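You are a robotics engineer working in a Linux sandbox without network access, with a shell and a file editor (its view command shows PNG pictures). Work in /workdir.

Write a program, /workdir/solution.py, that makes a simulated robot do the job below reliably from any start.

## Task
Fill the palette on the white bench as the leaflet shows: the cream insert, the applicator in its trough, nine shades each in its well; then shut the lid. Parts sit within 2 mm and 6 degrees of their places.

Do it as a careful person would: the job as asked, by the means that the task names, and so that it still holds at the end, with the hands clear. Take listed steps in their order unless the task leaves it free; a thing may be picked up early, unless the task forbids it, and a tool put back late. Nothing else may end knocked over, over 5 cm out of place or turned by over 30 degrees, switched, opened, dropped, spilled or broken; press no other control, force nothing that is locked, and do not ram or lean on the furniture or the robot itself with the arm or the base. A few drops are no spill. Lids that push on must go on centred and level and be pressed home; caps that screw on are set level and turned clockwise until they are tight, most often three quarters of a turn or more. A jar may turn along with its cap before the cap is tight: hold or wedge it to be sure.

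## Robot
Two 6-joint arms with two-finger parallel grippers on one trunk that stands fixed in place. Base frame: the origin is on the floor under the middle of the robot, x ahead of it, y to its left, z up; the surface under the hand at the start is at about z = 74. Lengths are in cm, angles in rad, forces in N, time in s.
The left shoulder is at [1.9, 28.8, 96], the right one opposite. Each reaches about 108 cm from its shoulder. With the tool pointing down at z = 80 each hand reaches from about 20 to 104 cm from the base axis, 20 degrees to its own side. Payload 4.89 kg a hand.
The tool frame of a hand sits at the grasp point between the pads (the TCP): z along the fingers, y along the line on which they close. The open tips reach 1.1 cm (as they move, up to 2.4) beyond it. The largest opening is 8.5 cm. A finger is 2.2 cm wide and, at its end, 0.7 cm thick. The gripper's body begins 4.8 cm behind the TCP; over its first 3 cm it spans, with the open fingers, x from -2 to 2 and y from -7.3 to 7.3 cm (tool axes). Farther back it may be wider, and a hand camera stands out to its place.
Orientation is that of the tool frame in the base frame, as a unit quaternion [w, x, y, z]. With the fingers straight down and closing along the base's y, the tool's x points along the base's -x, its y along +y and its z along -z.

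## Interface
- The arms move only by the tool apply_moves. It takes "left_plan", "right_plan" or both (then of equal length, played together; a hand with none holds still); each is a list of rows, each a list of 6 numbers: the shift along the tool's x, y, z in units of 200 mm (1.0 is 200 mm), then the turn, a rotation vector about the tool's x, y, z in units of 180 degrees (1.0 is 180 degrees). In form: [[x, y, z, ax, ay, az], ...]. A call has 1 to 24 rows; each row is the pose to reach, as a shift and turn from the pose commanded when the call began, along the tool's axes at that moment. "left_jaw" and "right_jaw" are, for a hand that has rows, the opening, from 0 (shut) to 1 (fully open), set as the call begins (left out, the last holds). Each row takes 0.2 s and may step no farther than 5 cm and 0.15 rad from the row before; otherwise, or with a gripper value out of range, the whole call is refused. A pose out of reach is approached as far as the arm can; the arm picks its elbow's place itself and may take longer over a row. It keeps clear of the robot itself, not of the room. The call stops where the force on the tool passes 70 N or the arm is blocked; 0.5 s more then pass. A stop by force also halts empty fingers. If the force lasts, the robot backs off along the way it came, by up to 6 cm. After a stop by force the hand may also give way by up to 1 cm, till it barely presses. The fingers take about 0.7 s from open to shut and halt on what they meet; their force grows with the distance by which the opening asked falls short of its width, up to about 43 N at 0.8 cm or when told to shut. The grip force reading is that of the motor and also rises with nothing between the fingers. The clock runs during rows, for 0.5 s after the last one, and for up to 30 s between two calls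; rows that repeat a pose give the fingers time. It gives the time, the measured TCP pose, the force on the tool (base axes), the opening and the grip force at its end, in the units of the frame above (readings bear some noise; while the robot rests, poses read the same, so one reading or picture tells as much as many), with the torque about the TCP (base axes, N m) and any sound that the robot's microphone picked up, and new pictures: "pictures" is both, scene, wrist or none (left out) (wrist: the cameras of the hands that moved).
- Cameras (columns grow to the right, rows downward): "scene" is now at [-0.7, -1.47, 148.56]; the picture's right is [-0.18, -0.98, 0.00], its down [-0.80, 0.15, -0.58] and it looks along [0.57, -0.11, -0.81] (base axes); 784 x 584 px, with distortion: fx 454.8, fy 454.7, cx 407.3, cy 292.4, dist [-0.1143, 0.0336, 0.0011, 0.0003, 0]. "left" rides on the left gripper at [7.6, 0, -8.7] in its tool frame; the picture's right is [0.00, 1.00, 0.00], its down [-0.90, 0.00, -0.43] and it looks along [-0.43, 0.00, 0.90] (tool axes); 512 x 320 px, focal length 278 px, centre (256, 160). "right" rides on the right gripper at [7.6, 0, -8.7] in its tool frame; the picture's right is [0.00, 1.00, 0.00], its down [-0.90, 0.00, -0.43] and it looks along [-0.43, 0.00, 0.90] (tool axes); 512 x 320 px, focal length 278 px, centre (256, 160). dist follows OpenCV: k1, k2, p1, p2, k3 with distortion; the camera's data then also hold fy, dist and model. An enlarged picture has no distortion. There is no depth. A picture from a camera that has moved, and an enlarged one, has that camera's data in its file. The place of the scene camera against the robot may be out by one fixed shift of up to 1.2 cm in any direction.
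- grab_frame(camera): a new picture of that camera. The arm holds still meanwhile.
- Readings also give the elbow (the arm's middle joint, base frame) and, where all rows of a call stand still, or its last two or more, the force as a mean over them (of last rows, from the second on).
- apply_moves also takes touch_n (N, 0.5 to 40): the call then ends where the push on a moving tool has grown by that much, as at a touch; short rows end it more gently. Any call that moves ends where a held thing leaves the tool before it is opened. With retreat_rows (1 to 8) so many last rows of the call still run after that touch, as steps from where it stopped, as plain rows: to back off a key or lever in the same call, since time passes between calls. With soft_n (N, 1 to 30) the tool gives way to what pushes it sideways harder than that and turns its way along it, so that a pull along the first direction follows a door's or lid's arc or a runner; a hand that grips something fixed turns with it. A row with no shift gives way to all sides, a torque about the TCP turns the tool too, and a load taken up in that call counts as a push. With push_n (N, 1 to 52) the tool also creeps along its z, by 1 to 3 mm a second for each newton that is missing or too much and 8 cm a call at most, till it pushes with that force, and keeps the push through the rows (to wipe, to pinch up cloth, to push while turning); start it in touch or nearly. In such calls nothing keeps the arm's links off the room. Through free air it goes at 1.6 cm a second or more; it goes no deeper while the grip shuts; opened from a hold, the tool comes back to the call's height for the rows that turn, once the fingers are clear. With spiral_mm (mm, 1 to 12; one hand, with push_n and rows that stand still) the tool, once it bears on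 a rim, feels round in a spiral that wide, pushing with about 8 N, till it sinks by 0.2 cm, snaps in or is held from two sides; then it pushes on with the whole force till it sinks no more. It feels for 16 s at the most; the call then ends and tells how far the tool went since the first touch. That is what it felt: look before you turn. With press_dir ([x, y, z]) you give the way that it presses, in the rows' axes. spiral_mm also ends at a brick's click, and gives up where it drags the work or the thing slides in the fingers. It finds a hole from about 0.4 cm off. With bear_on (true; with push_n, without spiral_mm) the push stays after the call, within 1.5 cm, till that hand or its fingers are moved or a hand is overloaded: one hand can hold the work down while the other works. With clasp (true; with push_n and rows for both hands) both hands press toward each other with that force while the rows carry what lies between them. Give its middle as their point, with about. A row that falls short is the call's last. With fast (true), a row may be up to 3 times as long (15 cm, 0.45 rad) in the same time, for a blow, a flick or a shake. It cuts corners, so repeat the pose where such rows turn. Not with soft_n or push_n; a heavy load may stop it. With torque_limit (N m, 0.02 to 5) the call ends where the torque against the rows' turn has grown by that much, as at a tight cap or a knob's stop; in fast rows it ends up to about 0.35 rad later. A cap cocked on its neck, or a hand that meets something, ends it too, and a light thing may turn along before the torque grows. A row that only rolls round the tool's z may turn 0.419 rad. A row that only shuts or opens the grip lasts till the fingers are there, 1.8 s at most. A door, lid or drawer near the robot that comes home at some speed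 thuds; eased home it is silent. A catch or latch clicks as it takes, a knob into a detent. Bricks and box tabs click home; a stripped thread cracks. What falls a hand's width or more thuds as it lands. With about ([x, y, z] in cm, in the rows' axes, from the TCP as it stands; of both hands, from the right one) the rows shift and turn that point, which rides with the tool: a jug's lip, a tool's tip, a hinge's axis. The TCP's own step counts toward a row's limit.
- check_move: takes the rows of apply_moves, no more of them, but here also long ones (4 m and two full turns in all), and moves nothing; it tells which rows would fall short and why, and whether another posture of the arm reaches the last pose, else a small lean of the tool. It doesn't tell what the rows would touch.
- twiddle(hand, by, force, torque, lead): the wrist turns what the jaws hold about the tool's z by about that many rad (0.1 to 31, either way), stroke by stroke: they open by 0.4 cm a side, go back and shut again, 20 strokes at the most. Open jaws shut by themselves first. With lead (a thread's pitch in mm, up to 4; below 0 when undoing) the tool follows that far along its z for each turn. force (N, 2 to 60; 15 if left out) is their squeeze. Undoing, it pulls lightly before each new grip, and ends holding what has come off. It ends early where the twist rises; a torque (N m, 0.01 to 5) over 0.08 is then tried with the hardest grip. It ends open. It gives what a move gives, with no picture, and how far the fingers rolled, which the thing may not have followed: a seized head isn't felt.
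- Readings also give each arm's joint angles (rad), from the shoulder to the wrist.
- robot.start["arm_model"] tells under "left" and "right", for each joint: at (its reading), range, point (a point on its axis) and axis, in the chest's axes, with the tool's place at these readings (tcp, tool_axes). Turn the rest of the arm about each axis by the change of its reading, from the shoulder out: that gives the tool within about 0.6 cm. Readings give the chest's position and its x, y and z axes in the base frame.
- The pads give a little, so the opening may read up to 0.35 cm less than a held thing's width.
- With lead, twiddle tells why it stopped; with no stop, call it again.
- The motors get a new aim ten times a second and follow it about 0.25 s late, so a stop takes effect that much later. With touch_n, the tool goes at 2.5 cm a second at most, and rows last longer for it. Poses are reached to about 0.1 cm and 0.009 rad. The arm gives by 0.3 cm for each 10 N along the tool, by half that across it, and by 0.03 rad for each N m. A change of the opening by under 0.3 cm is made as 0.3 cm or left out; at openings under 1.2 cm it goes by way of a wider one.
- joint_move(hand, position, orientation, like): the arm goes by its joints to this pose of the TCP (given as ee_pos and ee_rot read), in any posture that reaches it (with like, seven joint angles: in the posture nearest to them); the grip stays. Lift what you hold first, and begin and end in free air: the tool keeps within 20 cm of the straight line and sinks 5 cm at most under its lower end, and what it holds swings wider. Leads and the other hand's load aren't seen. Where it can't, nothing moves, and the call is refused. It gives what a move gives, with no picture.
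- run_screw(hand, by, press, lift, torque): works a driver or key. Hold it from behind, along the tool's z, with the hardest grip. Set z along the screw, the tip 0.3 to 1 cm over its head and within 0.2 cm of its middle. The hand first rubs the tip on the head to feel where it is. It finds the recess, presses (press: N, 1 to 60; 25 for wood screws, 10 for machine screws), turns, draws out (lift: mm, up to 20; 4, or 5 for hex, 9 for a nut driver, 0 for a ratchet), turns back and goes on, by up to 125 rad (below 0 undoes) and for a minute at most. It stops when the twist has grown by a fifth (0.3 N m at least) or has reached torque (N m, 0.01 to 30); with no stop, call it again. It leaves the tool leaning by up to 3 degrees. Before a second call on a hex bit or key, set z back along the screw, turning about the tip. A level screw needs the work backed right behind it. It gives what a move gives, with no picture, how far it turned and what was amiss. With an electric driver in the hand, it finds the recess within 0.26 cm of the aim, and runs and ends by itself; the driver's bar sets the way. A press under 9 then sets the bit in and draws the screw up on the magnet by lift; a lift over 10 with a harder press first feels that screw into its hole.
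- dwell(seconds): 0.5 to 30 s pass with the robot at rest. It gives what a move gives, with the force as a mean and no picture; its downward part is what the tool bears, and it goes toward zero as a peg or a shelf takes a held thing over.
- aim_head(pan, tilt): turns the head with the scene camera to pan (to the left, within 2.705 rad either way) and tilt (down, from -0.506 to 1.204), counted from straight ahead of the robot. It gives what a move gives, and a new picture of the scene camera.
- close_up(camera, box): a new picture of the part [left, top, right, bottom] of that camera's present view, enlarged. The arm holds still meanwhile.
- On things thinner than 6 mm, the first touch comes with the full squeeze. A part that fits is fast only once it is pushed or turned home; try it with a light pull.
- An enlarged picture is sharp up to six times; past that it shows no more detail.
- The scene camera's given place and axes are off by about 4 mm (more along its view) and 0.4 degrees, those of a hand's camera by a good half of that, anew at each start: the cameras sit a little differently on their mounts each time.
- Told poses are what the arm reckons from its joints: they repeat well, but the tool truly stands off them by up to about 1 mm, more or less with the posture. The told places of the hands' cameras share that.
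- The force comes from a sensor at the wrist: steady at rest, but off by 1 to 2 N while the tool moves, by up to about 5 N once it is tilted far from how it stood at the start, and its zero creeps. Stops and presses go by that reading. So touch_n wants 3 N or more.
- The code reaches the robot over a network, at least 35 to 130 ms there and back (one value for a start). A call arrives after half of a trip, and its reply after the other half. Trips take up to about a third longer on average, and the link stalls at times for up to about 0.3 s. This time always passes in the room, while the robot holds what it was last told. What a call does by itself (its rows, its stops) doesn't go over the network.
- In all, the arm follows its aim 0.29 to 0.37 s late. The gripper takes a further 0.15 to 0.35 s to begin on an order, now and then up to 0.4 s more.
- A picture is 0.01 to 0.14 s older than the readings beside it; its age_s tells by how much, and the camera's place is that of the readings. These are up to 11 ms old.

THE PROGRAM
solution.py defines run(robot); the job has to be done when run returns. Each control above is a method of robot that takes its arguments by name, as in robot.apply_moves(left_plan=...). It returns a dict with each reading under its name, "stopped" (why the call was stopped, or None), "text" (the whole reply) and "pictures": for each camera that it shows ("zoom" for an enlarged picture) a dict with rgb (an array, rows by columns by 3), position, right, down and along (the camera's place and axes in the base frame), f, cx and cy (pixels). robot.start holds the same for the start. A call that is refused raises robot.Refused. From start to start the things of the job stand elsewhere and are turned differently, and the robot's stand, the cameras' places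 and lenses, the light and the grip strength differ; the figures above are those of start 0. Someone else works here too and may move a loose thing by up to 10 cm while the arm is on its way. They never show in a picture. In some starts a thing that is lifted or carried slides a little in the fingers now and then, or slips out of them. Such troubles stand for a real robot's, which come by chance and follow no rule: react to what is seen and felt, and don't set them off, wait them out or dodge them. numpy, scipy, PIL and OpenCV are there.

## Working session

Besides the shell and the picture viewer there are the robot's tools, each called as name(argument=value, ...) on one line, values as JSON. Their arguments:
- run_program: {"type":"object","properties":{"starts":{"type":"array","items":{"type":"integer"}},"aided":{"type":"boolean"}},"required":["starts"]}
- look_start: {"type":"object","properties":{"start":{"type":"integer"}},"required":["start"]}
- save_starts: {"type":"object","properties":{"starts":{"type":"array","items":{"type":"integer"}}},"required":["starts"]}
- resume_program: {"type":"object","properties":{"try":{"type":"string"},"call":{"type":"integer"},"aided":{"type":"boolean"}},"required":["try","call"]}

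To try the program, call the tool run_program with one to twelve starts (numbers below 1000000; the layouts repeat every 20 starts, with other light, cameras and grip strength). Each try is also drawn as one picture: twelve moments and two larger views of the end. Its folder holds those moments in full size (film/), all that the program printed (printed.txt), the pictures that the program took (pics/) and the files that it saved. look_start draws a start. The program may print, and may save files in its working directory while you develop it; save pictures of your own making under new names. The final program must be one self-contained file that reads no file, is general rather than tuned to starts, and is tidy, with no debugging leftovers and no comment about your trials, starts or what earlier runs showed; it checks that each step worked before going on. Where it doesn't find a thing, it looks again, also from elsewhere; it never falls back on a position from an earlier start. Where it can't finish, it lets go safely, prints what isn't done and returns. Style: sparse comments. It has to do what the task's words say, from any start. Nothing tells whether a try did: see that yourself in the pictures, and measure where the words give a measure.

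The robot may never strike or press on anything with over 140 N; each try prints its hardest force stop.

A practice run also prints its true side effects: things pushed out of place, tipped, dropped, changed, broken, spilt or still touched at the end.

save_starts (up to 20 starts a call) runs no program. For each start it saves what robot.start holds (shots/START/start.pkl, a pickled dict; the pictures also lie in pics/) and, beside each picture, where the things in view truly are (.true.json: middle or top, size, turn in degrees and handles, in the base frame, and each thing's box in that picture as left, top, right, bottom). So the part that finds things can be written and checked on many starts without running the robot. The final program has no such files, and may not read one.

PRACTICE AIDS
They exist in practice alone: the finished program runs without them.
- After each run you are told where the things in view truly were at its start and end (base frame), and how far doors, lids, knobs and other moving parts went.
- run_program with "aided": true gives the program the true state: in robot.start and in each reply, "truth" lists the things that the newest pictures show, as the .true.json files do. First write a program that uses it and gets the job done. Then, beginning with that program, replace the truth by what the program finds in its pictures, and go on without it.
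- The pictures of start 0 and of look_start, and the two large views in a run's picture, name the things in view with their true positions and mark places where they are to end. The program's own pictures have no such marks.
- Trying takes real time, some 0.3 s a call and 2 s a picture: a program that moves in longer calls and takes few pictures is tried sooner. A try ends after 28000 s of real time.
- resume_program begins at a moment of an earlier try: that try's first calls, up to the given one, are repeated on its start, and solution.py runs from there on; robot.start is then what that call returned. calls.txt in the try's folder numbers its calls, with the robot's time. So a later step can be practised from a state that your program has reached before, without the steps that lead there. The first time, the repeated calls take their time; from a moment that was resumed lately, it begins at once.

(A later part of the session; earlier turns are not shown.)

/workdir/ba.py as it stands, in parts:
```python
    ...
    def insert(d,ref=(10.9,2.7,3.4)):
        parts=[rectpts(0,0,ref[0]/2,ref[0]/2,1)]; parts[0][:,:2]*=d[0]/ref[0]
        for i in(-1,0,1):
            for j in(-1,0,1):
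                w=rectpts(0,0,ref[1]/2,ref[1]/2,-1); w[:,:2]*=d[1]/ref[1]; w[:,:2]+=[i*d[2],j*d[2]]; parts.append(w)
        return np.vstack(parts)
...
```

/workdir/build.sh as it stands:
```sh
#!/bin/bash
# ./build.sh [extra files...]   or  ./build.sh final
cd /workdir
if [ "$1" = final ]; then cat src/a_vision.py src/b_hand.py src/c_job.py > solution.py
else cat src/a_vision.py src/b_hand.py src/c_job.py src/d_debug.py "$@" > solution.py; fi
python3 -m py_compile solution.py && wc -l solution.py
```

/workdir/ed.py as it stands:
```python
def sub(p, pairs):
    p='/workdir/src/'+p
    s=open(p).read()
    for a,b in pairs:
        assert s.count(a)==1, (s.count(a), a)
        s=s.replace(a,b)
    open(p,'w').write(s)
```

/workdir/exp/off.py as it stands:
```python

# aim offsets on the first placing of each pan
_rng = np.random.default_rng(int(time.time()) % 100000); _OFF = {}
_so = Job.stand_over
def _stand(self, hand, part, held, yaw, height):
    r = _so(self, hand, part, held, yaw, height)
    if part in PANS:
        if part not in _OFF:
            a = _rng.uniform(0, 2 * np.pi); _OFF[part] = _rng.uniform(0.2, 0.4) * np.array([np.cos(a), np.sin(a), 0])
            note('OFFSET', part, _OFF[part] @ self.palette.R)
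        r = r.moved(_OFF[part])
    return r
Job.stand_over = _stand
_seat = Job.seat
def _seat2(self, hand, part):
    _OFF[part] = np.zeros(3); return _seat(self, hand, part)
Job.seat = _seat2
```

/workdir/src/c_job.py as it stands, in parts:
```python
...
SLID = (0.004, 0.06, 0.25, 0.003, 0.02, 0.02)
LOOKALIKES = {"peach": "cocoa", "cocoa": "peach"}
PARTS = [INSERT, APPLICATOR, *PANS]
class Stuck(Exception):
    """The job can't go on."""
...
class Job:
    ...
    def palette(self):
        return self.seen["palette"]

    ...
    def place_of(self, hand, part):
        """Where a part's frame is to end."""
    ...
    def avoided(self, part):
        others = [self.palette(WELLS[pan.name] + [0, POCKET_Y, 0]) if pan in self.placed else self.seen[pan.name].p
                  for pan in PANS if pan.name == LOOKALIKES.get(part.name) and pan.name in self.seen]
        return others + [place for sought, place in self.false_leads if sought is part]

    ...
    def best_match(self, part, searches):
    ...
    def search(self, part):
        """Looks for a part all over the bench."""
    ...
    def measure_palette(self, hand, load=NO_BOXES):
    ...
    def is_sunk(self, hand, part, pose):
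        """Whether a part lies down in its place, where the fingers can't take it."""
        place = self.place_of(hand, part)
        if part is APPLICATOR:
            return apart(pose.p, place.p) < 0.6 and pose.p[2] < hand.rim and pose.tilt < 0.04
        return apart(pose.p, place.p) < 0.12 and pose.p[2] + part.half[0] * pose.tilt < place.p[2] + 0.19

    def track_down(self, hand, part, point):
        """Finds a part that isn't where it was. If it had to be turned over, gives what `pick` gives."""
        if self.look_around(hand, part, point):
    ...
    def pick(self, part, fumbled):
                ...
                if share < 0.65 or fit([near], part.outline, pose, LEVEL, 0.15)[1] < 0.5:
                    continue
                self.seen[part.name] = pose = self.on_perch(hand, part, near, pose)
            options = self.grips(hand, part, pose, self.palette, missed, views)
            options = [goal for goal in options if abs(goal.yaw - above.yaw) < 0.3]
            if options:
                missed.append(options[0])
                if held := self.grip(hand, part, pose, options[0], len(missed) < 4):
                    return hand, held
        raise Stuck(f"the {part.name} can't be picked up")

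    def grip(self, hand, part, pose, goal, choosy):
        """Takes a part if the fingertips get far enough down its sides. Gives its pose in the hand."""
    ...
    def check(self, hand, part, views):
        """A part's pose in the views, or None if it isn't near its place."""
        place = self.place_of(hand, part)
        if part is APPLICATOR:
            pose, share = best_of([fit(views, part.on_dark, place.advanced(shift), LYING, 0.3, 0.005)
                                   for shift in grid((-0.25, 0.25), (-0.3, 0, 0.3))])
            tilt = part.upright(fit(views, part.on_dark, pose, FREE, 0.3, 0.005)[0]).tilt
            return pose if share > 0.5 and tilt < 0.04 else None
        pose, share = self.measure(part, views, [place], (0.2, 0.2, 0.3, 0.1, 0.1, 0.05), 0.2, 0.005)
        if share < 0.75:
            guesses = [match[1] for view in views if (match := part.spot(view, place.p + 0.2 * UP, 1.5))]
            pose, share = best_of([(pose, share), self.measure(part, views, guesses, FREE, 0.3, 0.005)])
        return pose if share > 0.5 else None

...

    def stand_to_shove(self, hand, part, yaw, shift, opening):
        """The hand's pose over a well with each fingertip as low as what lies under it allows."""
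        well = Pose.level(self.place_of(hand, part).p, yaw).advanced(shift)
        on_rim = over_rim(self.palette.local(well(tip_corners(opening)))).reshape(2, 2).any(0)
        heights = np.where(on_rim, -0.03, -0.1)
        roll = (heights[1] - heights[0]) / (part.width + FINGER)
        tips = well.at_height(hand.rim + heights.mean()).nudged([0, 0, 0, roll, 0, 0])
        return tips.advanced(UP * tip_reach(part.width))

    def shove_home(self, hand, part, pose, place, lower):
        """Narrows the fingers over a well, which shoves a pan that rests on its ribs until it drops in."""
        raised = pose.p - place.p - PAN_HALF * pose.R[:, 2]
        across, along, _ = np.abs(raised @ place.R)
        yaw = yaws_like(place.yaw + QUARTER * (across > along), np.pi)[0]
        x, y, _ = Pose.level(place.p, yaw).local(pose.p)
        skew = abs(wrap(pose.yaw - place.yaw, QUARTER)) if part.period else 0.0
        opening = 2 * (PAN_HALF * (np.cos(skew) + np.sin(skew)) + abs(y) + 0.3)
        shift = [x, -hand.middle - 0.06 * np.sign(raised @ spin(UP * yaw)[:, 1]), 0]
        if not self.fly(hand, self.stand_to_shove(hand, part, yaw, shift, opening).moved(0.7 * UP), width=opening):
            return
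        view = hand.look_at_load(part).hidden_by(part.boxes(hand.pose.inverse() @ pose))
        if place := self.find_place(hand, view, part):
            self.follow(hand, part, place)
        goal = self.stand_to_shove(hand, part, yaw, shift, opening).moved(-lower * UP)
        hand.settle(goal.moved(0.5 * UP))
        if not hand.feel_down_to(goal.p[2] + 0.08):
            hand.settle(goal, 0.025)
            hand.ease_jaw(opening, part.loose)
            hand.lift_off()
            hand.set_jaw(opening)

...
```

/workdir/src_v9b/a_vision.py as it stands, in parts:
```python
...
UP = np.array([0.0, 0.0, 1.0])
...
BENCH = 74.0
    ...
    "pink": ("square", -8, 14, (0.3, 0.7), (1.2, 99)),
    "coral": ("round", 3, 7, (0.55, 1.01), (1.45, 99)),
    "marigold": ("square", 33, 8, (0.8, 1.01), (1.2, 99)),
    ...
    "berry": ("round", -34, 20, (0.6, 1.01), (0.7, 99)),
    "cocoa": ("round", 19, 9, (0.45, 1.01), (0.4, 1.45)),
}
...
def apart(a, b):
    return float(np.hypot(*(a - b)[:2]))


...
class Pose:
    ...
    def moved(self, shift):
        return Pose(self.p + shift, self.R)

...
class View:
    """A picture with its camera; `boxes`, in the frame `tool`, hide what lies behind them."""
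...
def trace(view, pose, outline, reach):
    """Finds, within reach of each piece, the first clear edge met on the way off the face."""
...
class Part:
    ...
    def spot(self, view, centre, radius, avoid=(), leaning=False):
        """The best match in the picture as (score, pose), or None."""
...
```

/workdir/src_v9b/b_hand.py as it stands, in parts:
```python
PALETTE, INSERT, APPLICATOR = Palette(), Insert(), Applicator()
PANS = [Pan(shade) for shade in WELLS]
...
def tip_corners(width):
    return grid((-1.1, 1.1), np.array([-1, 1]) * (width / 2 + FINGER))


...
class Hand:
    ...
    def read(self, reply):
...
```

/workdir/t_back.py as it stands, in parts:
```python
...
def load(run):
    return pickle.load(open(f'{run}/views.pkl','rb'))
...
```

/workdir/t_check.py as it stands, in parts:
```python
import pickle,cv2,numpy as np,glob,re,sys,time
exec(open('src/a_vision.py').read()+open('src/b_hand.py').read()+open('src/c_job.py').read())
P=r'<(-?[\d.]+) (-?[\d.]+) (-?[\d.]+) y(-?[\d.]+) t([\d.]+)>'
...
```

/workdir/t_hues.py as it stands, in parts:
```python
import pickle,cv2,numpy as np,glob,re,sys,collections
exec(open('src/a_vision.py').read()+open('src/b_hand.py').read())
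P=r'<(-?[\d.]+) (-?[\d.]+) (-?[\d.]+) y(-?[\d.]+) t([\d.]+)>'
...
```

```bash
cd /workdir && cat > /tmp/e1.py <<'EOF'
import sys; sys.path.insert(0,'/workdir')
from ed import sub
sub('c_job.py',[
('''        if share < 0.75:
            guesses = [match[1] for view in views if (match := part.spot(view, place.p + 0.2 * UP, 1.5))]
''','''        if share < 0.95:
            # A fit that starts in the well may take a part that hangs on a rib for one that is home.
            guesses = [match[1] for view in views if (match := part.spot(view, place.p + 0.2 * UP, 1.5))]
'''),
('''    def stand_to_shove(self, hand, part, yaw, shift, opening):''','''    def stand_to_shove(self, hand, part, yaw, shift):'''),
('''well(tip_corners(opening))))''','''well(tip_corners(part.opening))))'''),
('''self.stand_to_shove(hand, part, yaw, shift, opening).moved(0.7 * UP)''','''self.stand_to_shove(hand, part, yaw, shift).moved(0.7 * UP)'''),
('''self.stand_to_shove(hand, part, yaw, shift, opening).moved(-lower * UP)''','''self.stand_to_shove(hand, part, yaw, shift).moved(-lower * UP)'''),
('''        place = self.place_of(hand, part)
        if part is APPLICATOR:
            return apart(pose.p, place.p) < 0.6 and pose.p[2] < hand.rim and pose.tilt < 0.04
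        return apart(pose.p, place.p) < 0.12 and pose.p[2] + part.half[0] * pose.tilt < place.p[2] + 0.19
''','''        place = self.place_of(hand, part)
        if apart(pose.p, place.p) > 0.6:
            return False
        if part is APPLICATOR:
            return pose.p[2] < hand.rim and pose.tilt < 0.04
        return pose.p[2] + part.half[0] * pose.tilt < place.p[2] + 0.19
'''),
('''                    return hand, held
        raise Stuck(f"the {part.name} can't be picked up")''','''                    return hand, held
                if apart(pose.p, self.palette.p) < 10:
                    self.measure_palette(hand)
        raise Stuck(f"the {part.name} can't be picked up")'''),
('''LOOKALIKES = {"peach": "cocoa", "cocoa": "peach"}''','''LOOKALIKES = {"peach": ["cocoa"], "coral": ["cocoa"], "cocoa": ["peach", "coral"]}'''),
('''pan.name == LOOKALIKES.get(part.name) and''','''pan.name in LOOKALIKES.get(part.name, ()) and'''),
])
sub('a_vision.py',[
('''"coral": ("round", 3, 7,''','''"coral": ("round", 4, 7,'''),
('''"cocoa": ("round", 19, 9,''','''"cocoa": ("round", 17, 11,'''),
])
EOF
python3 /tmp/e1.py && cat t_hues.py | head -40 && ls *.py | tr '\n' ' '
```

```text
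import pickle,cv2,numpy as np,glob,re,sys,collections
exec(open('src/a_vision.py').read()+open('src/b_hand.py').read())
P=r'<(-?[\d.]+) (-?[\d.]+) (-?[\d.]+) y(-?[\d.]+) t([\d.]+)>'
D=collections.defaultdict(list); by={p.name:p for p in PANS}
for run in sorted(sum([glob.glob(f'runs/{r}_*') for r in sys.argv[1:]],[])):
    try: L=pickle.load(open(run+'/views.pkl','rb'))
    except Exception: continue
    cache={}
    def V(i):
        if i not in cache:
            if len(cache)>8: cache.clear()
            d=L[i]; cache[i]=View(dict(d['pic'],rgb=cv2.imdecode(d['pic']['rgb'],1)),d['white'],d['mount'],d['tool'] and Pose(*d['tool']),d['boxes'])
        return cache[i]
    for l in open(run+'/trace.txt'):
        m=re.search(r'< check +\w+ (\w+) \(([V\d ]+)\) -> '+P,l)
        if m and m.group(1) in by:
            pose=Pose.level([float(m.group(k)) for k in (3,4,5)],0); rows=[]
            for i in m.group(2).replace('V','').split():
                v=V(int(i)); cs=v.visible_colours(pose(grid(*[np.linspace(-0.65,0.65,5)]*2)))
                if len(cs)<10: continue
                c=np.median(cs,0); h,s=hue_saturation(c[None]); rows.append((h[0],s[0],c.max()/v.brightest,by[m.group(1)].likeness(v,pose)>0))
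            if rows: D[m.group(1)].append((run[5:],np.array(rows,float)))
pickle.dump(dict(D),open('/tmp/hues.pkl','wb'))
for n,rs in D.items():
    a=np.concatenate([r for _,r in rs]); p=by[n]
    print(n.ljust(9),len(rs),'hue',np.percentile(a[:,0],[0,1,50,99,100]).round(0),'lim',p.hue-p.hue_range,p.hue+p.hue_range,'sat',np.percentile(a[:,1],[0,1,50,99,100]).round(2),p.saturation,'val',np.percentile(a[:,2],[0,50,100]).round(2),'fail views %.3f'%(1-a[:,3].mean()),'checks w/ <=1 ok:',sum(r[:,3].sum()<=1 for _,r in rs))
aim.py ap.py apl.py ba.py ba2.py chk.py cl.py col.py col2.py col3.py collect10.py dump10.py dump10b.py dumpl.py ed.py exphead.py explib.py final_v8.py ih.py ih2.py lay.py miss.py mont.py nv.py ov.py pl.py rel.py rp.py rt.py shv.py slide.py sm.py solution.py st_tips.py t.py t1.py t10.py t2.py t3.py t4.py t5.py t6.py t7.py t8.py t9.py t_app.py t_app2.py t_back.py t_check.py t_dark.py t_hues.py t_hung.py t_shoves.py t_trays.py truth.py vt.py vw.py 
```

```bash
cd /workdir && ./build.sh exp/off.py && grep -n "< spot" runs/068_start178/trace.txt | head -8 | cut -c1-170
```

```text
1756 solution.py
2:[8]  < spot palette V3 [57.  36.  75.4] 27 () -> None
3:[8]  < spot palette V4 [57.   0.  75.4] 27 () -> (0.91 <63.57 -12.00 75.40 y-48.0 t0.000>)
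4:[8]  < spot palette V5 [ 57.  -36.   75.4] 27 () -> (0.91 <63.57 -12.00 75.40 y-48.0 t0.000>)
5:[8]  < spot insert V3 [57.  36.  75.4] 27 () -> (0.37 <53.67 19.17 75.40 y12.0 t0.000>)
6:[8]  < spot insert V4 [57.   0.  75.4] 27 () -> (0.38 <53.83 19.17 75.40 y12.0 t0.000>)
7:[8]  < spot insert V5 [ 57.  -36.   75.4] 27 () -> (0.96 <66.00 -41.50 75.40 y6.0 t0.000>)
8:[8]  < spot applicator V3 [57.  36.  75.4] 27 () -> (0.72 <67.50 18.75 75.40 y100.0 t0.000>)
9:[8]  < spot applicator V4 [57.   0.  75.4] 27 () -> (0.79 <67.50 18.88 75.40 y100.0 t0.000>)
```

```bash
cd /workdir && cat > t_survey.py <<'EOF'
import pickle,cv2,numpy as np,glob,re,sys
exec(open('src/a_vision.py').read()+open('src/b_hand.py').read()+open('src/c_job.py').read())
P=r'<(-?[\d.]+) (-?[\d.]+) (-?[\d.]+) y(-?[\d.]+) t([\d.]+)>'
n=bad=0
for run in sorted(sum([glob.glob(f'runs/{r}_*') for r in sys.argv[1:]],[])):
    try: L=pickle.load(open(run+'/views.pkl','rb'))
    except Exception: continue
    T=open(run+'/trace.txt').read().splitlines()
    def V(i):
        e=L[i]; return View(dict(e['pic'],rgb=cv2.imdecode(e['pic']['rgb'],1)),e['white'],e['mount'],e['tool'] and Pose(*e['tool']),e['boxes'])
    searches=[(V(i),np.array([57,y,BENCH+1.4]),27) for i,y in ((3,36),(4,0),(5,-36))]
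    J=Job.__new__(Job); J.seen={}; J.false_leads=[]; J.placed=set(); J.lies_there=lambda *a:True
    end=next(k for k,l in enumerate(T) if '< survey' in l)
    for part in PANS:
        J.best_match(part,searches)
        old=[(float(re.search(r'-> \(([\d.]+)',l).group(1)),np.array(re.findall(P,l)[-1][:2],float)) for l in T[:end] if '< spot '+part.name+' ' in l and '-> (' in l and re.search(r' V[345] ',l)]
        best=max(old,key=lambda o:o[0]) if old else None; new=J.seen.get(part.name); n+=1
        if (best is None)!=(new is None) or (best and np.hypot(*(best[1]-new.p[:2]))>1): bad+=1; print(run,part.name,best,new and new.p)
print(n,bad)
EOF
timeout 550 python3 t_survey.py 066 068 | tail
```

```text
216 0
```

run_program(starts=[164,166,170,172,175,178], aided=true)

```text
start 164: the program ran to its end; ended at 1635 s after 911 calls; force stops 0; side effects: none; picture: runs/070_start164/film.png
truly, at the start (base frame, cm): papaya palette middle [47.7, -8.8, 74.6], turned -90.0 degrees; nine well insert middle [62.4, -33.0, 75.4], turned -81.0 degrees; square ivory matte pan middle [43.3, 24.1, 75.5], turned -79.0 degrees; round peach metallic pan middle [53.1, -34.5, 75.5], turned -81.0 degrees; square lemon shimmer pan middle [46.1, -28.8, 75.5], turned -81.0 degrees; square pink metallic pan middle [51.8, 11.9, 75.5], turned -79.0 degrees; round coral red matte pan middle [44.6, 17.5, 75.5], turned -79.0 degrees; square marigold satin pan middle [48.3, -42.2, 75.5], turned -81.0 degrees; square lilac matte pan middle [49.2, 25.3, 75.5], turned -79.0 degrees; round berry glitter pan middle [52.0, -27.8, 75.5], turned -81.0 degrees; round cocoa satin pan middle [45.9, 10.8, 75.5], turned -79.0 degrees; sponge applicator middle [60.0, 20.5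, 75.6], turned -169.0 degrees; square fern shimmer pan middle [50.5, 18.6, 75.5], turned -79.0 degrees; left eyeshadow tray middle [54.0, 19.3, 74.8], turned -79.0 degrees; papaya palette lid middle [60.6, -8.9, 79.7], turned to 140.0 degrees (shut 0.0, open 140.0); square lagoon matte pan middle [54.2, -41.2, 75.5], turned -81.0 degrees
truly, at the end (base frame, cm): papaya palette middle [47.1, -8.7, 74.6], turned -92.0 degrees; nine well insert middle [48.1, -8.8, 74.9], turned -1.0 degrees; square ivory matte pan middle [51.5, -5.4, 74.9], turned -92.0 degrees; round peach metallic pan middle [51.5, -8.9, 74.9], turned -87.0 degrees; square lemon shimmer pan middle [51.4, -12.3, 74.9], turned -92.0 degrees; square pink metallic pan middle [48.2, -5.4, 74.9], turned -92.0 degrees; round coral red matte pan middle [48.1, -8.8, 74.9], turned -85.0 degrees; square marigold satin pan middle [47.9, -12.2, 74.9], turned -92.0 degrees; square lilac matte pan middle [44.8, -5.3, 74.9], turned -91.0 degrees; round berry glitter pan middle [44.7, -8.6, 74.9], turned -83.0 degrees; round cocoa satin pan middle [44.6, -12.1, 74.9], turned -79.0 degrees; sponge applicator middle [41.3, -8.7, 74.7], turned -1.0 degrees; square lagoon matte pan middle [54.2, -41.2, 75.5], turned -81.0 degrees; round cobalt metallic pan middle [47.2, -35.5, 75.5], turned -81.0 degrees; right eyeshadow tray middle [56.7, -33.9, 74.6], turned -81.0 degrees
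truly, parts that move: papaya palette lid turns from 0 (shut) to 140 (open) degrees: 140 at the start, -0 to 140 on the way, -0 at the end

start 166: the program ran to its end; ended at 1499 s after 831 calls; force stops 0; side effects: none; picture: runs/070_start166/film.png
truly, at the start (base frame, cm): papaya palette middle [50.5, -3.1, 74.6], turned -86.0 degrees; nine well insert middle [54.8, -32.5, 75.4], turned -85.0 degrees; square ivory matte pan middle [39.5, 29.2, 75.5], turned -89.0 degrees; round peach metallic pan middle [45.4, -33.3, 75.5], turned -85.0 degrees; square lemon shimmer pan middle [38.8, -27.1, 75.5], turned -85.0 degrees; square pink metallic pan middle [45.7, 15.7, 75.5], turned -89.0 degrees; round coral red matte pan middle [39.6, 22.4, 75.5], turned -89.0 degrees; square marigold satin pan middle [40.0, -40.6, 75.5], turned -85.0 degrees; square lilac matte pan middle [45.5, 29.3, 75.5], turned -89.0 degrees; round berry glitter pan middle [44.8, -26.6, 75.5], turned -85.0 degrees; round cocoa satin pan middle [39.7, 15.6, 75.5], turned -89.0 degrees; sponge applicator middle [55.3, 22.6, 75.6], turned -179.0 degrees; papaya palette lid middle [63.4, -2.2, 79.7], turned to 140.0 degrees (shut 0.0, open 140.0); square lagoon matte pan middle [46.0, -40.1, 75.5], turned -85.0 degrees; round cobalt metallic pan middle [39.4, -33.9, 75.5], turned -85.0 degrees; right eyeshadow tray middle [49.0, -33.0, 74.6], turned -85.0 degrees
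truly, at the end (base frame, cm): papaya palette middle [51.0, -2.7, 74.6], turned -86.0 degrees; nine well insert middle [52.0, -2.7, 74.9], turned 4.0 degrees; square ivory matte pan middle [55.3, 0.9, 74.9], turned -86.0 degrees; round peach metallic pan middle [55.4, -2.4, 74.9], turned -79.0 degrees; square lemon shimmer pan middle [55.6, -5.8, 74.9], turned -86.0 degrees; square pink metallic pan middle [51.8, 0.7, 74.9], turned -86.0 degrees; round coral red matte pan middle [52.0, -2.6, 74.9], turned -86.0 degrees; square marigold satin pan middle [52.3, -6.0, 74.9], turned -86.0 degrees; square lilac matte pan middle [48.3, 0.5, 74.9], turned -85.0 degrees; round berry glitter pan middle [48.6, -2.8, 74.9], turned -73.0 degrees; round cocoa satin pan middle [49.0, -6.3, 74.9], turned -87.0 degrees; sponge applicator middle [45.3, -3.3, 74.7], turned -177.0 degrees; square lagoon matte pan middle [46.0, -40.1, 75.5], turned -85.0 degrees; right eyeshadow tray middle [49.0, -33.0, 74.6], turned -85.0 degrees; round cobalt metallic pan middle [39.4, -33.9, 75.5], turned -85.0 degrees
truly, parts that move: papaya palette lid turns from 0 (shut) to 140 (open) degrees: 140 at the start, -0 to 140 on the way, -0 at the end

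start 170: the program ran to its end; ended at 1237 s after 690 calls; force stops 0; side effects: none; picture: runs/070_start170/film.png
truly, at the start (base frame, cm): papaya palette middle [59.5, 4.8, 74.6], turned 111.0 degrees; nine well insert middle [62.9, -27.6, 75.4], turned -89.0 degrees; square ivory matte pan middle [46.6, 41.1, 75.5], turned -95.0 degrees; round peach metallic pan middle [53.5, -27.8, 75.5], turned -89.0 degrees; square lemon shimmer pan middle [47.4, -21.1, 75.5], turned -89.0 degrees; square pink metallic pan middle [51.3, 27.0, 75.5], turned -95.0 degrees; round coral red matte pan middle [46.0, 34.3, 75.5], turned -95.0 degrees; square marigold satin pan middle [47.6, -34.7, 75.5], turned -89.0 degrees; square lilac matte pan middle [52.6, 40.5, 75.5], turned -95.0 degrees; round berry glitter pan middle [53.4, -21.0, 75.5], turned -89.0 degrees; round cocoa satin pan middle [45.3, 27.5, 75.5], turned -95.0 degrees; sponge applicator middle [61.6, 32.8, 75.6], turned 175.0 degrees; left eyeshadow tray middle [55.5, 33.4, 74.8], turned -95.0 degrees; square fern shimmer pan middle [51.9, 33.7, 75.5], turned -95.0 degrees; round cobalt metallic pan middle [47.5, -27.9, 75.5], turned -89.0 degrees; square lagoon matte pan middle [53.6, -34.6, 75.5], turned -89.0 degrees
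truly, at the end (base frame, cm): papaya palette middle [59.7, 5.3, 74.6], turned 111.0 degrees; nine well insert middle [58.7, 4.9, 74.9], turned 21.0 degrees; square ivory matte pan middle [56.7, 0.5, 74.9], turned -69.0 degrees; round peach metallic pan middle [55.6, 3.7, 74.9], turned -69.0 degrees; square lemon shimmer pan middle [54.4, 6.9, 74.9], turned -69.0 degrees; square pink metallic pan middle [60.0, 1.7, 74.9], turned -69.0 degrees; round coral red matte pan middle [58.8, 4.9, 74.9], turned -75.0 degrees; square marigold satin pan middle [57.5, 8.1, 74.9], turned -69.0 degrees; square lilac matte pan middle [63.1, 3.0, 74.9], turned -70.0 degrees; round berry glitter pan middle [62.0, 6.1, 74.9], turned -71.0 degrees; round cocoa satin pan middle [60.6, 9.4, 74.9], turned -68.0 degrees; sponge applicator middle [65.1, 7.3, 74.7], turned 19.0 degrees; square lagoon matte pan middle [53.6, -34.6, 75.5], turned -89.0 degrees; square fern shimmer pan middle [51.9, 33.7, 75.5], turned -95.0 degrees; left eyeshadow tray middle [55.5, 33.4, 74.8], turned -95.0 degrees; round cobalt metallic pan middle [47.5, -27.9, 75.5], turned -89.0 degrees
truly, parts that move: papaya palette lid turns from 0 (shut) to 140 (open) degrees: 140 at the start, -0 to 140 on the way, -0 at the end

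start 172: the program ran to its end; ended at 1440 s after 820 calls; force stops 0; side effects: none; picture: runs/070_start172/film.png
truly, at the start (base frame, cm): papaya palette middle [46.1, -6.2, 74.6], turned 85.0 degrees; nine well insert middle [51.8, -38.7, 75.4], turned -90.0 degrees; square ivory matte pan middle [33.8, 24.1, 75.5], turned -74.0 degrees; round peach metallic pan middle [42.4, -38.6, 75.5], turned -90.0 degrees; square lemon shimmer pan middle [36.4, -31.8, 75.5], turned -90.0 degrees; square pink metallic pan middle [43.3, 12.7, 75.5], turned -74.0 degrees; round coral red matte pan middle [35.7, 17.6, 75.5], turned -74.0 degrees; square marigold satin pan middle [36.4, -45.4, 75.5], turned -90.0 degrees; square lilac matte pan middle [39.5, 25.8, 75.5], turned -74.0 degrees; round berry glitter pan middle [42.4, -31.8, 75.5], turned -90.0 degrees; round cocoa satin pan middle [37.5, 11.0, 75.5], turned -74.0 degrees; sponge applicator middle [50.7, 21.9, 75.6], turned -164.0 degrees; leaflet middle [78.3, -1.7, 87.3], turned -87.0 degrees; square fern shimmer pan middle [41.4, 19.2, 75.5], turned -74.0 degrees; left eyeshadow tray middle [44.9, 20.2, 74.8], turned -74.0 degrees; papaya palette lid middle [33.2, -5.1, 79.7], turned to 140.0 degrees (shut 0.0, open 140.0)
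truly, at the end (base frame, cm): papaya palette middle [46.5, -6.2, 74.6], turned 85.0 degrees; nine well insert middle [45.4, -6.1, 74.9], turned 175.0 degrees; square ivory matte pan middle [41.7, -9.1, 74.9], turned -95.0 degrees; round peach metallic pan middle [42.1, -5.7, 74.9], turned -102.0 degrees; square lemon shimmer pan middle [42.4, -2.4, 74.9], turned -95.0 degrees; square pink metallic pan middle [45.1, -9.5, 74.9], turned -95.0 degrees; round coral red matte pan middle [45.4, -6.1, 74.9], turned -70.0 degrees; square marigold satin pan middle [45.7, -2.7, 74.9], turned -95.0 degrees; square lilac matte pan middle [48.4, -9.9, 74.9], turned -95.0 degrees; round berry glitter pan middle [48.9, -6.4, 74.9], turned -98.0 degrees; round cocoa satin pan middle [49.2, -3.0, 74.9], turned -78.0 degrees; sponge applicator middle [52.1, -6.8, 74.7], turned 175.0 degrees; square lagoon matte pan middle [42.4, -45.4, 75.5], turned -90.0 degrees; right eyeshadow tray middle [46.0, -38.6, 74.6], turned -90.0 degrees; round cobalt metallic pan middle [36.4, -38.6, 75.5], turned -90.0 degrees
truly, parts that move: papaya palette lid turns from 0 (shut) to 140 (open) degrees: 140 at the start, -0 to 140 on the way, -0 at the end

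start 175: the program ran to its end; ended at 1797 s after 1007 calls; force stops 0; side effects: none; picture: runs/070_start175/film.png
truly, at the start (base frame, cm): papaya palette middle [56.7, -2.5, 74.6], turned -62.0 degrees; nine well insert middle [68.0, -32.5, 75.4], turned -92.0 degrees; square ivory matte pan middle [52.7, 35.0, 75.5], turned -91.0 degrees; round peach metallic pan middle [58.6, -32.2, 75.5], turned -92.0 degrees; square lemon shimmer pan middle [52.8, -25.3, 75.5], turned -92.0 degrees; square pink metallic pan middle [58.3, 21.3, 75.5], turned -91.0 degrees; round coral red matte pan middle [52.5, 28.2, 75.5], turned -91.0 degrees; square marigold satin pan middle [52.5, -38.9, 75.5], turned -92.0 degrees; square lilac matte pan middle [58.7, 34.9, 75.5], turned -91.0 degrees; round berry glitter pan middle [58.8, -25.5, 75.5], turned -92.0 degrees; round cocoa satin pan middle [52.3, 21.4, 75.5], turned -91.0 degrees; sponge applicator middle [68.2, 27.8, 75.6], turned 179.0 degrees; round cobalt metallic pan middle [52.6, -32.1, 75.5], turned -92.0 degrees; square lagoon matte pan middle [58.5, -39.0, 75.5], turned -92.0 degrees; right eyeshadow tray middle [62.2, -32.3, 74.6], turned -92.0 degrees; papaya palette lid middle [68.1, 3.5, 79.7], turned to 140.0 degrees (shut 0.0, open 140.0)
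truly, at the end (base frame, cm): papaya palette middle [58.0, -1.2, 74.6], turned -68.0 degrees; nine well insert middle [59.0, -0.8, 74.9], turned -158.0 degrees; square ivory matte pan middle [60.8, 3.6, 74.9], turned -158.0 degrees; round peach metallic pan middle [62.2, 0.6, 74.9], turned -67.0 degrees; square lemon shimmer pan middle [63.4, -2.8, 74.9], turned -68.0 degrees; square pink metallic pan middle [57.7, 2.4, 74.9], turned -68.0 degrees; round coral red matte pan middle [59.0, -0.9, 74.9], turned -68.0 degrees; square marigold satin pan middle [60.2, -4.1, 74.9], turned -68.0 degrees; square lilac matte pan middle [54.6, 1.1, 74.9], turned -68.0 degrees; round berry glitter pan middle [55.8, -2.0, 74.9], turned -67.0 degrees; round cocoa satin pan middle [57.1, -5.3, 74.9], turned -70.0 degrees; sponge applicator middle [52.8, -3.3, 74.7], turned -158.0 degrees; square lagoon matte pan middle [58.5, -39.0, 75.5], turned -92.0 degrees; round cobalt metallic pan middle [52.6, -32.1, 75.5], turned -92.0 degrees; square fern shimmer pan middle [58.6, 28.1, 75.5], turned -91.0 degrees; right eyeshadow tray middle [62.2, -32.3, 74.6], turned -92.0 degrees
truly, parts that move: papaya palette lid turns from 0 (shut) to 140 (open) degrees: 140 at the start, -0 to 140 on the way, -0 at the end

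start 178: the program ran to its end; ended at 1485 s after 829 calls; force stops 0; side effects: none; picture: runs/070_start178/film.png
truly, at the start (base frame, cm): papaya palette middle [63.8, -13.2, 74.6], turned -46.0 degrees; nine well insert middle [65.7, -42.3, 75.4], turned -83.0 degrees; square ivory matte pan middle [50.3, 20.6, 75.5], turned -77.0 degrees; round peach metallic pan middle [56.4, -43.3, 75.5], turned -83.0 degrees; square lemon shimmer pan middle [49.6, -37.3, 75.5], turned -83.0 degrees; square pink metallic pan middle [59.2, 8.7, 75.5], turned -77.0 degrees; round coral red matte pan middle [51.8, 14.0, 75.5], turned -77.0 degrees; square marigold satin pan middle [51.2, -50.8, 75.5], turned -83.0 degrees; square lilac matte pan middle [56.1, 21.9, 75.5], turned -77.0 degrees; round berry glitter pan middle [55.6, -36.6, 75.5], turned -83.0 degrees; round cocoa satin pan middle [53.3, 7.3, 75.5], turned -77.0 degrees; sponge applicator middle [67.1, 17.5, 75.6], turned -167.0 degrees; square fern shimmer pan middle [57.6, 15.3, 75.5], turned -77.0 degrees; left eyeshadow tray middle [61.2, 16.1, 74.8], turned -77.0 degrees; papaya palette lid middle [73.2, -4.2, 79.7], turned to 140.0 degrees (shut 0.0, open 140.0); square lagoon matte pan middle [57.1, -50.1, 75.5], turned -83.0 degrees
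truly, at the end (base frame, cm): papaya palette middle [63.6, -13.2, 74.6], turned -46.0 degrees; nine well insert middle [64.4, -12.5, 74.9], turned 44.0 degrees; square ivory matte pan middle [64.5, -7.6, 74.9], turned -46.0 degrees; round peach metallic pan middle [66.8, -10.1, 74.9], turned -42.0 degrees; square lemon shimmer pan middle [69.1, -12.6, 74.9], turned -46.0 degrees; square pink metallic pan middle [62.0, -10.0, 74.9], turned -49.0 degrees; round coral red matte pan middle [64.4, -12.4, 74.9], turned -30.0 degrees; square marigold satin pan middle [66.7, -15.0, 74.9], turned -46.0 degrees; square lilac matte pan middle [59.6, -12.3, 74.9], turned -46.0 degrees; round berry glitter pan middle [61.9, -14.7, 74.9], turned -46.0 degrees; round cocoa satin pan middle [64.2, -17.3, 74.9], turned -30.0 degrees; sponge applicator middle [59.4, -17.3, 74.7], turned 44.0 degrees; round cobalt metallic pan middle [50.4, -44.0, 75.5], turned -83.0 degrees; square lagoon matte pan middle [57.1, -50.1, 75.5], turned -83.0 degrees; right eyeshadow tray middle [59.9, -42.9, 74.6], turned -83.0 degrees
truly, parts that move: papaya palette lid turns from 0 (shut) to 140 (open) degrees: 140 at the start, -0 to 140 on the way, -0 at the end
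```

```bash
cd /workdir && python3 sm.py 070 | cut -c1-330 && python3 t_shoves.py 070 | awk '{print $NF}' | sort | uniq -c && cat runs/070_*/printed.txt
```

```text
070_start164 l inse:g+ appl:g+ ivor:g-P-P-P+ OVER:+++ peac:g-P+ OVER:++++ lemo:g-P-P+ OVER:+++++ pink:g-P+ OVER:+++++-+ cora:g-P+ OVER:+++++-++ mari:g-P-P+ OVER:+--R-L+++++++ OVER:++++++++ lila:gf-P+ OVER:++++++++-+ berr:g+ coco:g+ OVER:++++-++++-+++ LID:{heard: click@897}+
      END inse 0.09 appl 0.16 ivor 0.14 peac 0.10 lemo 0.10 pink 0.08 cora 0.09 mari 0.18 lila 0.07 berr 0.06 coco 0.09 pal [47.1, -8.7] -92.0
070_start166 l inse:g+ appl:g+ ivor:g-P+ OVER:+++ peac:g-P+ OVER:++++ lemo:g+ pink:g-P+ OVER:++++++ cora:g-P+ OVER:+++++++ mari:g-P+ OVER:+++++++-+ lila:g+ berr:g-P-P+ OVER:+--R-L++++-++-+++ OVER:++++-+-+++++ coco:gf+ OVER:++++-+-++++++ LID:{heard: click@817}+
      END inse 0.09 appl 0.20 ivor 0.14 peac 0.04 lemo 0.08 pink 0.07 cora 0.05 mari 0.02 lila 0.12 berr 0.08 coco 0.12 pal [51.0, -2.7] -86.0
070_start170 l inse:g+ appl:g+ ivor:g+ peac:g+ lemo:g-P-P+ OVER:+?++++ pink:g+ cora:g-P+ OVER:+?+++-+-++ mari:g-P+ OVER:+?+++++++ lila:g+ berr:g-P+ OVER:+?++++++-+++ coco:g-P+ OVER:+?+++-+++++++ LID:{heard: click@676}+
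      END inse 0.03 appl 0.07 ivor 0.07 peac 0.05 lemo 0.08 pink 0.08 cora 0.08 mari 0.00 lila 0.03 berr 0.11 coco 0.11 pal [59.7, 5.3] 111.0
070_start172 l inse:g+ appl:g+ ivor:g+ peac:g-P-P+ OVER:++++ lemo:g-P+ OVER:+--R-L++++ OVER:++++-+ pink:g+ cora:g-P+ OVER:++++-+++ mari:g-P+ OVER:+++++++-+ lila:g-P+ OVER:+?+++-+++-++ berr:g+ coco:g+ OVER:++++-+-++-++++ LID:{heard: click@806}+
      END inse 0.05 appl 0.16 ivor 0.12 peac 0.12 lemo 0.04 pink 0.06 cora 0.05 mari 0.05 lila 0.18 berr 0.06 coco 0.07 pal [46.5, -6.2] 85.0
070_start175 l inse:g+ appl:g+ ivor:g-P+ OVER:+++ peac:g-P-P+ OVER:++++ lemo:g-P-P-P+ OVER:+--R-L+++-+ OVER:++++-+ pink:g-P-P+ OVER:++++-++ cora:g+ mari:g-P-P+ OVER:++++-++++ lila:g-P+ OVER:++++-++++-+ berr:g-P+ OVER:++++-++++-++ coco:gf-Pfff+ OVER:+--L-L+++-+++-+-+-+-+ OVER:++++++++-+++ LID:{heard: click@993}+
      END inse 0.03 appl 0.14 ivor 0.06 peac 0.15 lemo 0.11 pink 0.05 cora 0.10 mari 0.15 lila 0.06 berr 0.08 coco 0.07 pal [58.0, -1.2] -68.0
070_start178 l inse:g-g+ OVER:+ appl:g-R+ OVER:++ ivor:g+ peac:g-P+ OVER:++++ lemo:g+ pink:g-P+ OVER:++++-+-+ cora:g-P+ OVER:++++-+-++ mari:g+ lila:g-P-P-P+ OVER:++++-+-++++ berr:g+ coco:gf-P-P+ OVER:++++-+-++++++ LID:{heard: click@815}+
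      END inse 0.05 appl 0.12 ivor 0.09 peac 0.01 lemo 0.08 pink 0.03 cora 0.08 mari 0.09 lila 0.10 berr 0.13 coco 0.07 pal [63.6, -13.2] -46.0
     15 False
     36 True
```

```bash
cd /workdir && ./build.sh final && awk 'length>120{print FILENAME": "FNR": "length}' solution.py; python3 - <<'EOF'
import ast,re,collections
src=open('/workdir/solution.py').read(); t=ast.parse(src)
names=collections.Counter(re.findall(r'[A-Za-z_]\w*',src))
defs=[n.name for n in ast.walk(t) if isinstance(n,(ast.FunctionDef,ast.ClassDef))]
tops=[x.id for n in ast.walk(t) if isinstance(n,ast.Assign) for tt in n.targets for x in ast.walk(tt) if isinstance(x,ast.Name)]
attrs=[x.attr for n in ast.walk(t) if isinstance(n,ast.Assign) for tt in n.targets for x in ast.walk(tt) if isinstance(x,ast.Attribute)]
print('once only:',[d for d in set(defs+tops+attrs) if names[d]<2])
for f in ast.walk(t):
    if isinstance(f,ast.FunctionDef):
        used={x.id for x in ast.walk(f) if isinstance(x,ast.Name) and isinstance(x.ctx,ast.Load)}
        un=[a.arg for a in f.args.args if a.arg not in used and a.arg!='self']
        st=[x.id for x in ast.walk(f) if isinstance(x,ast.Name) and isinstance(x.ctx,ast.Store) and x.id not in used and x.id!='_']
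        if un or st: print(f.name,un,st)
print([l for l in src.splitlines() if re.search(r'truth|open\(|pickle|print\(|trial|start \d',l)])
EOF
rm -rf src_v9 && cp -r src src_v9 && cp solution.py final_v9.py
```

```text
1641 solution.py
once only: ['__call__', '__matmul__']
['        print(f"Stopped: {reason}. Not done: {\', \'.join(undone)}.")', '            print(f"Not done: the {part.name} lies {10 * error:.1f} mm off its place.")']
```

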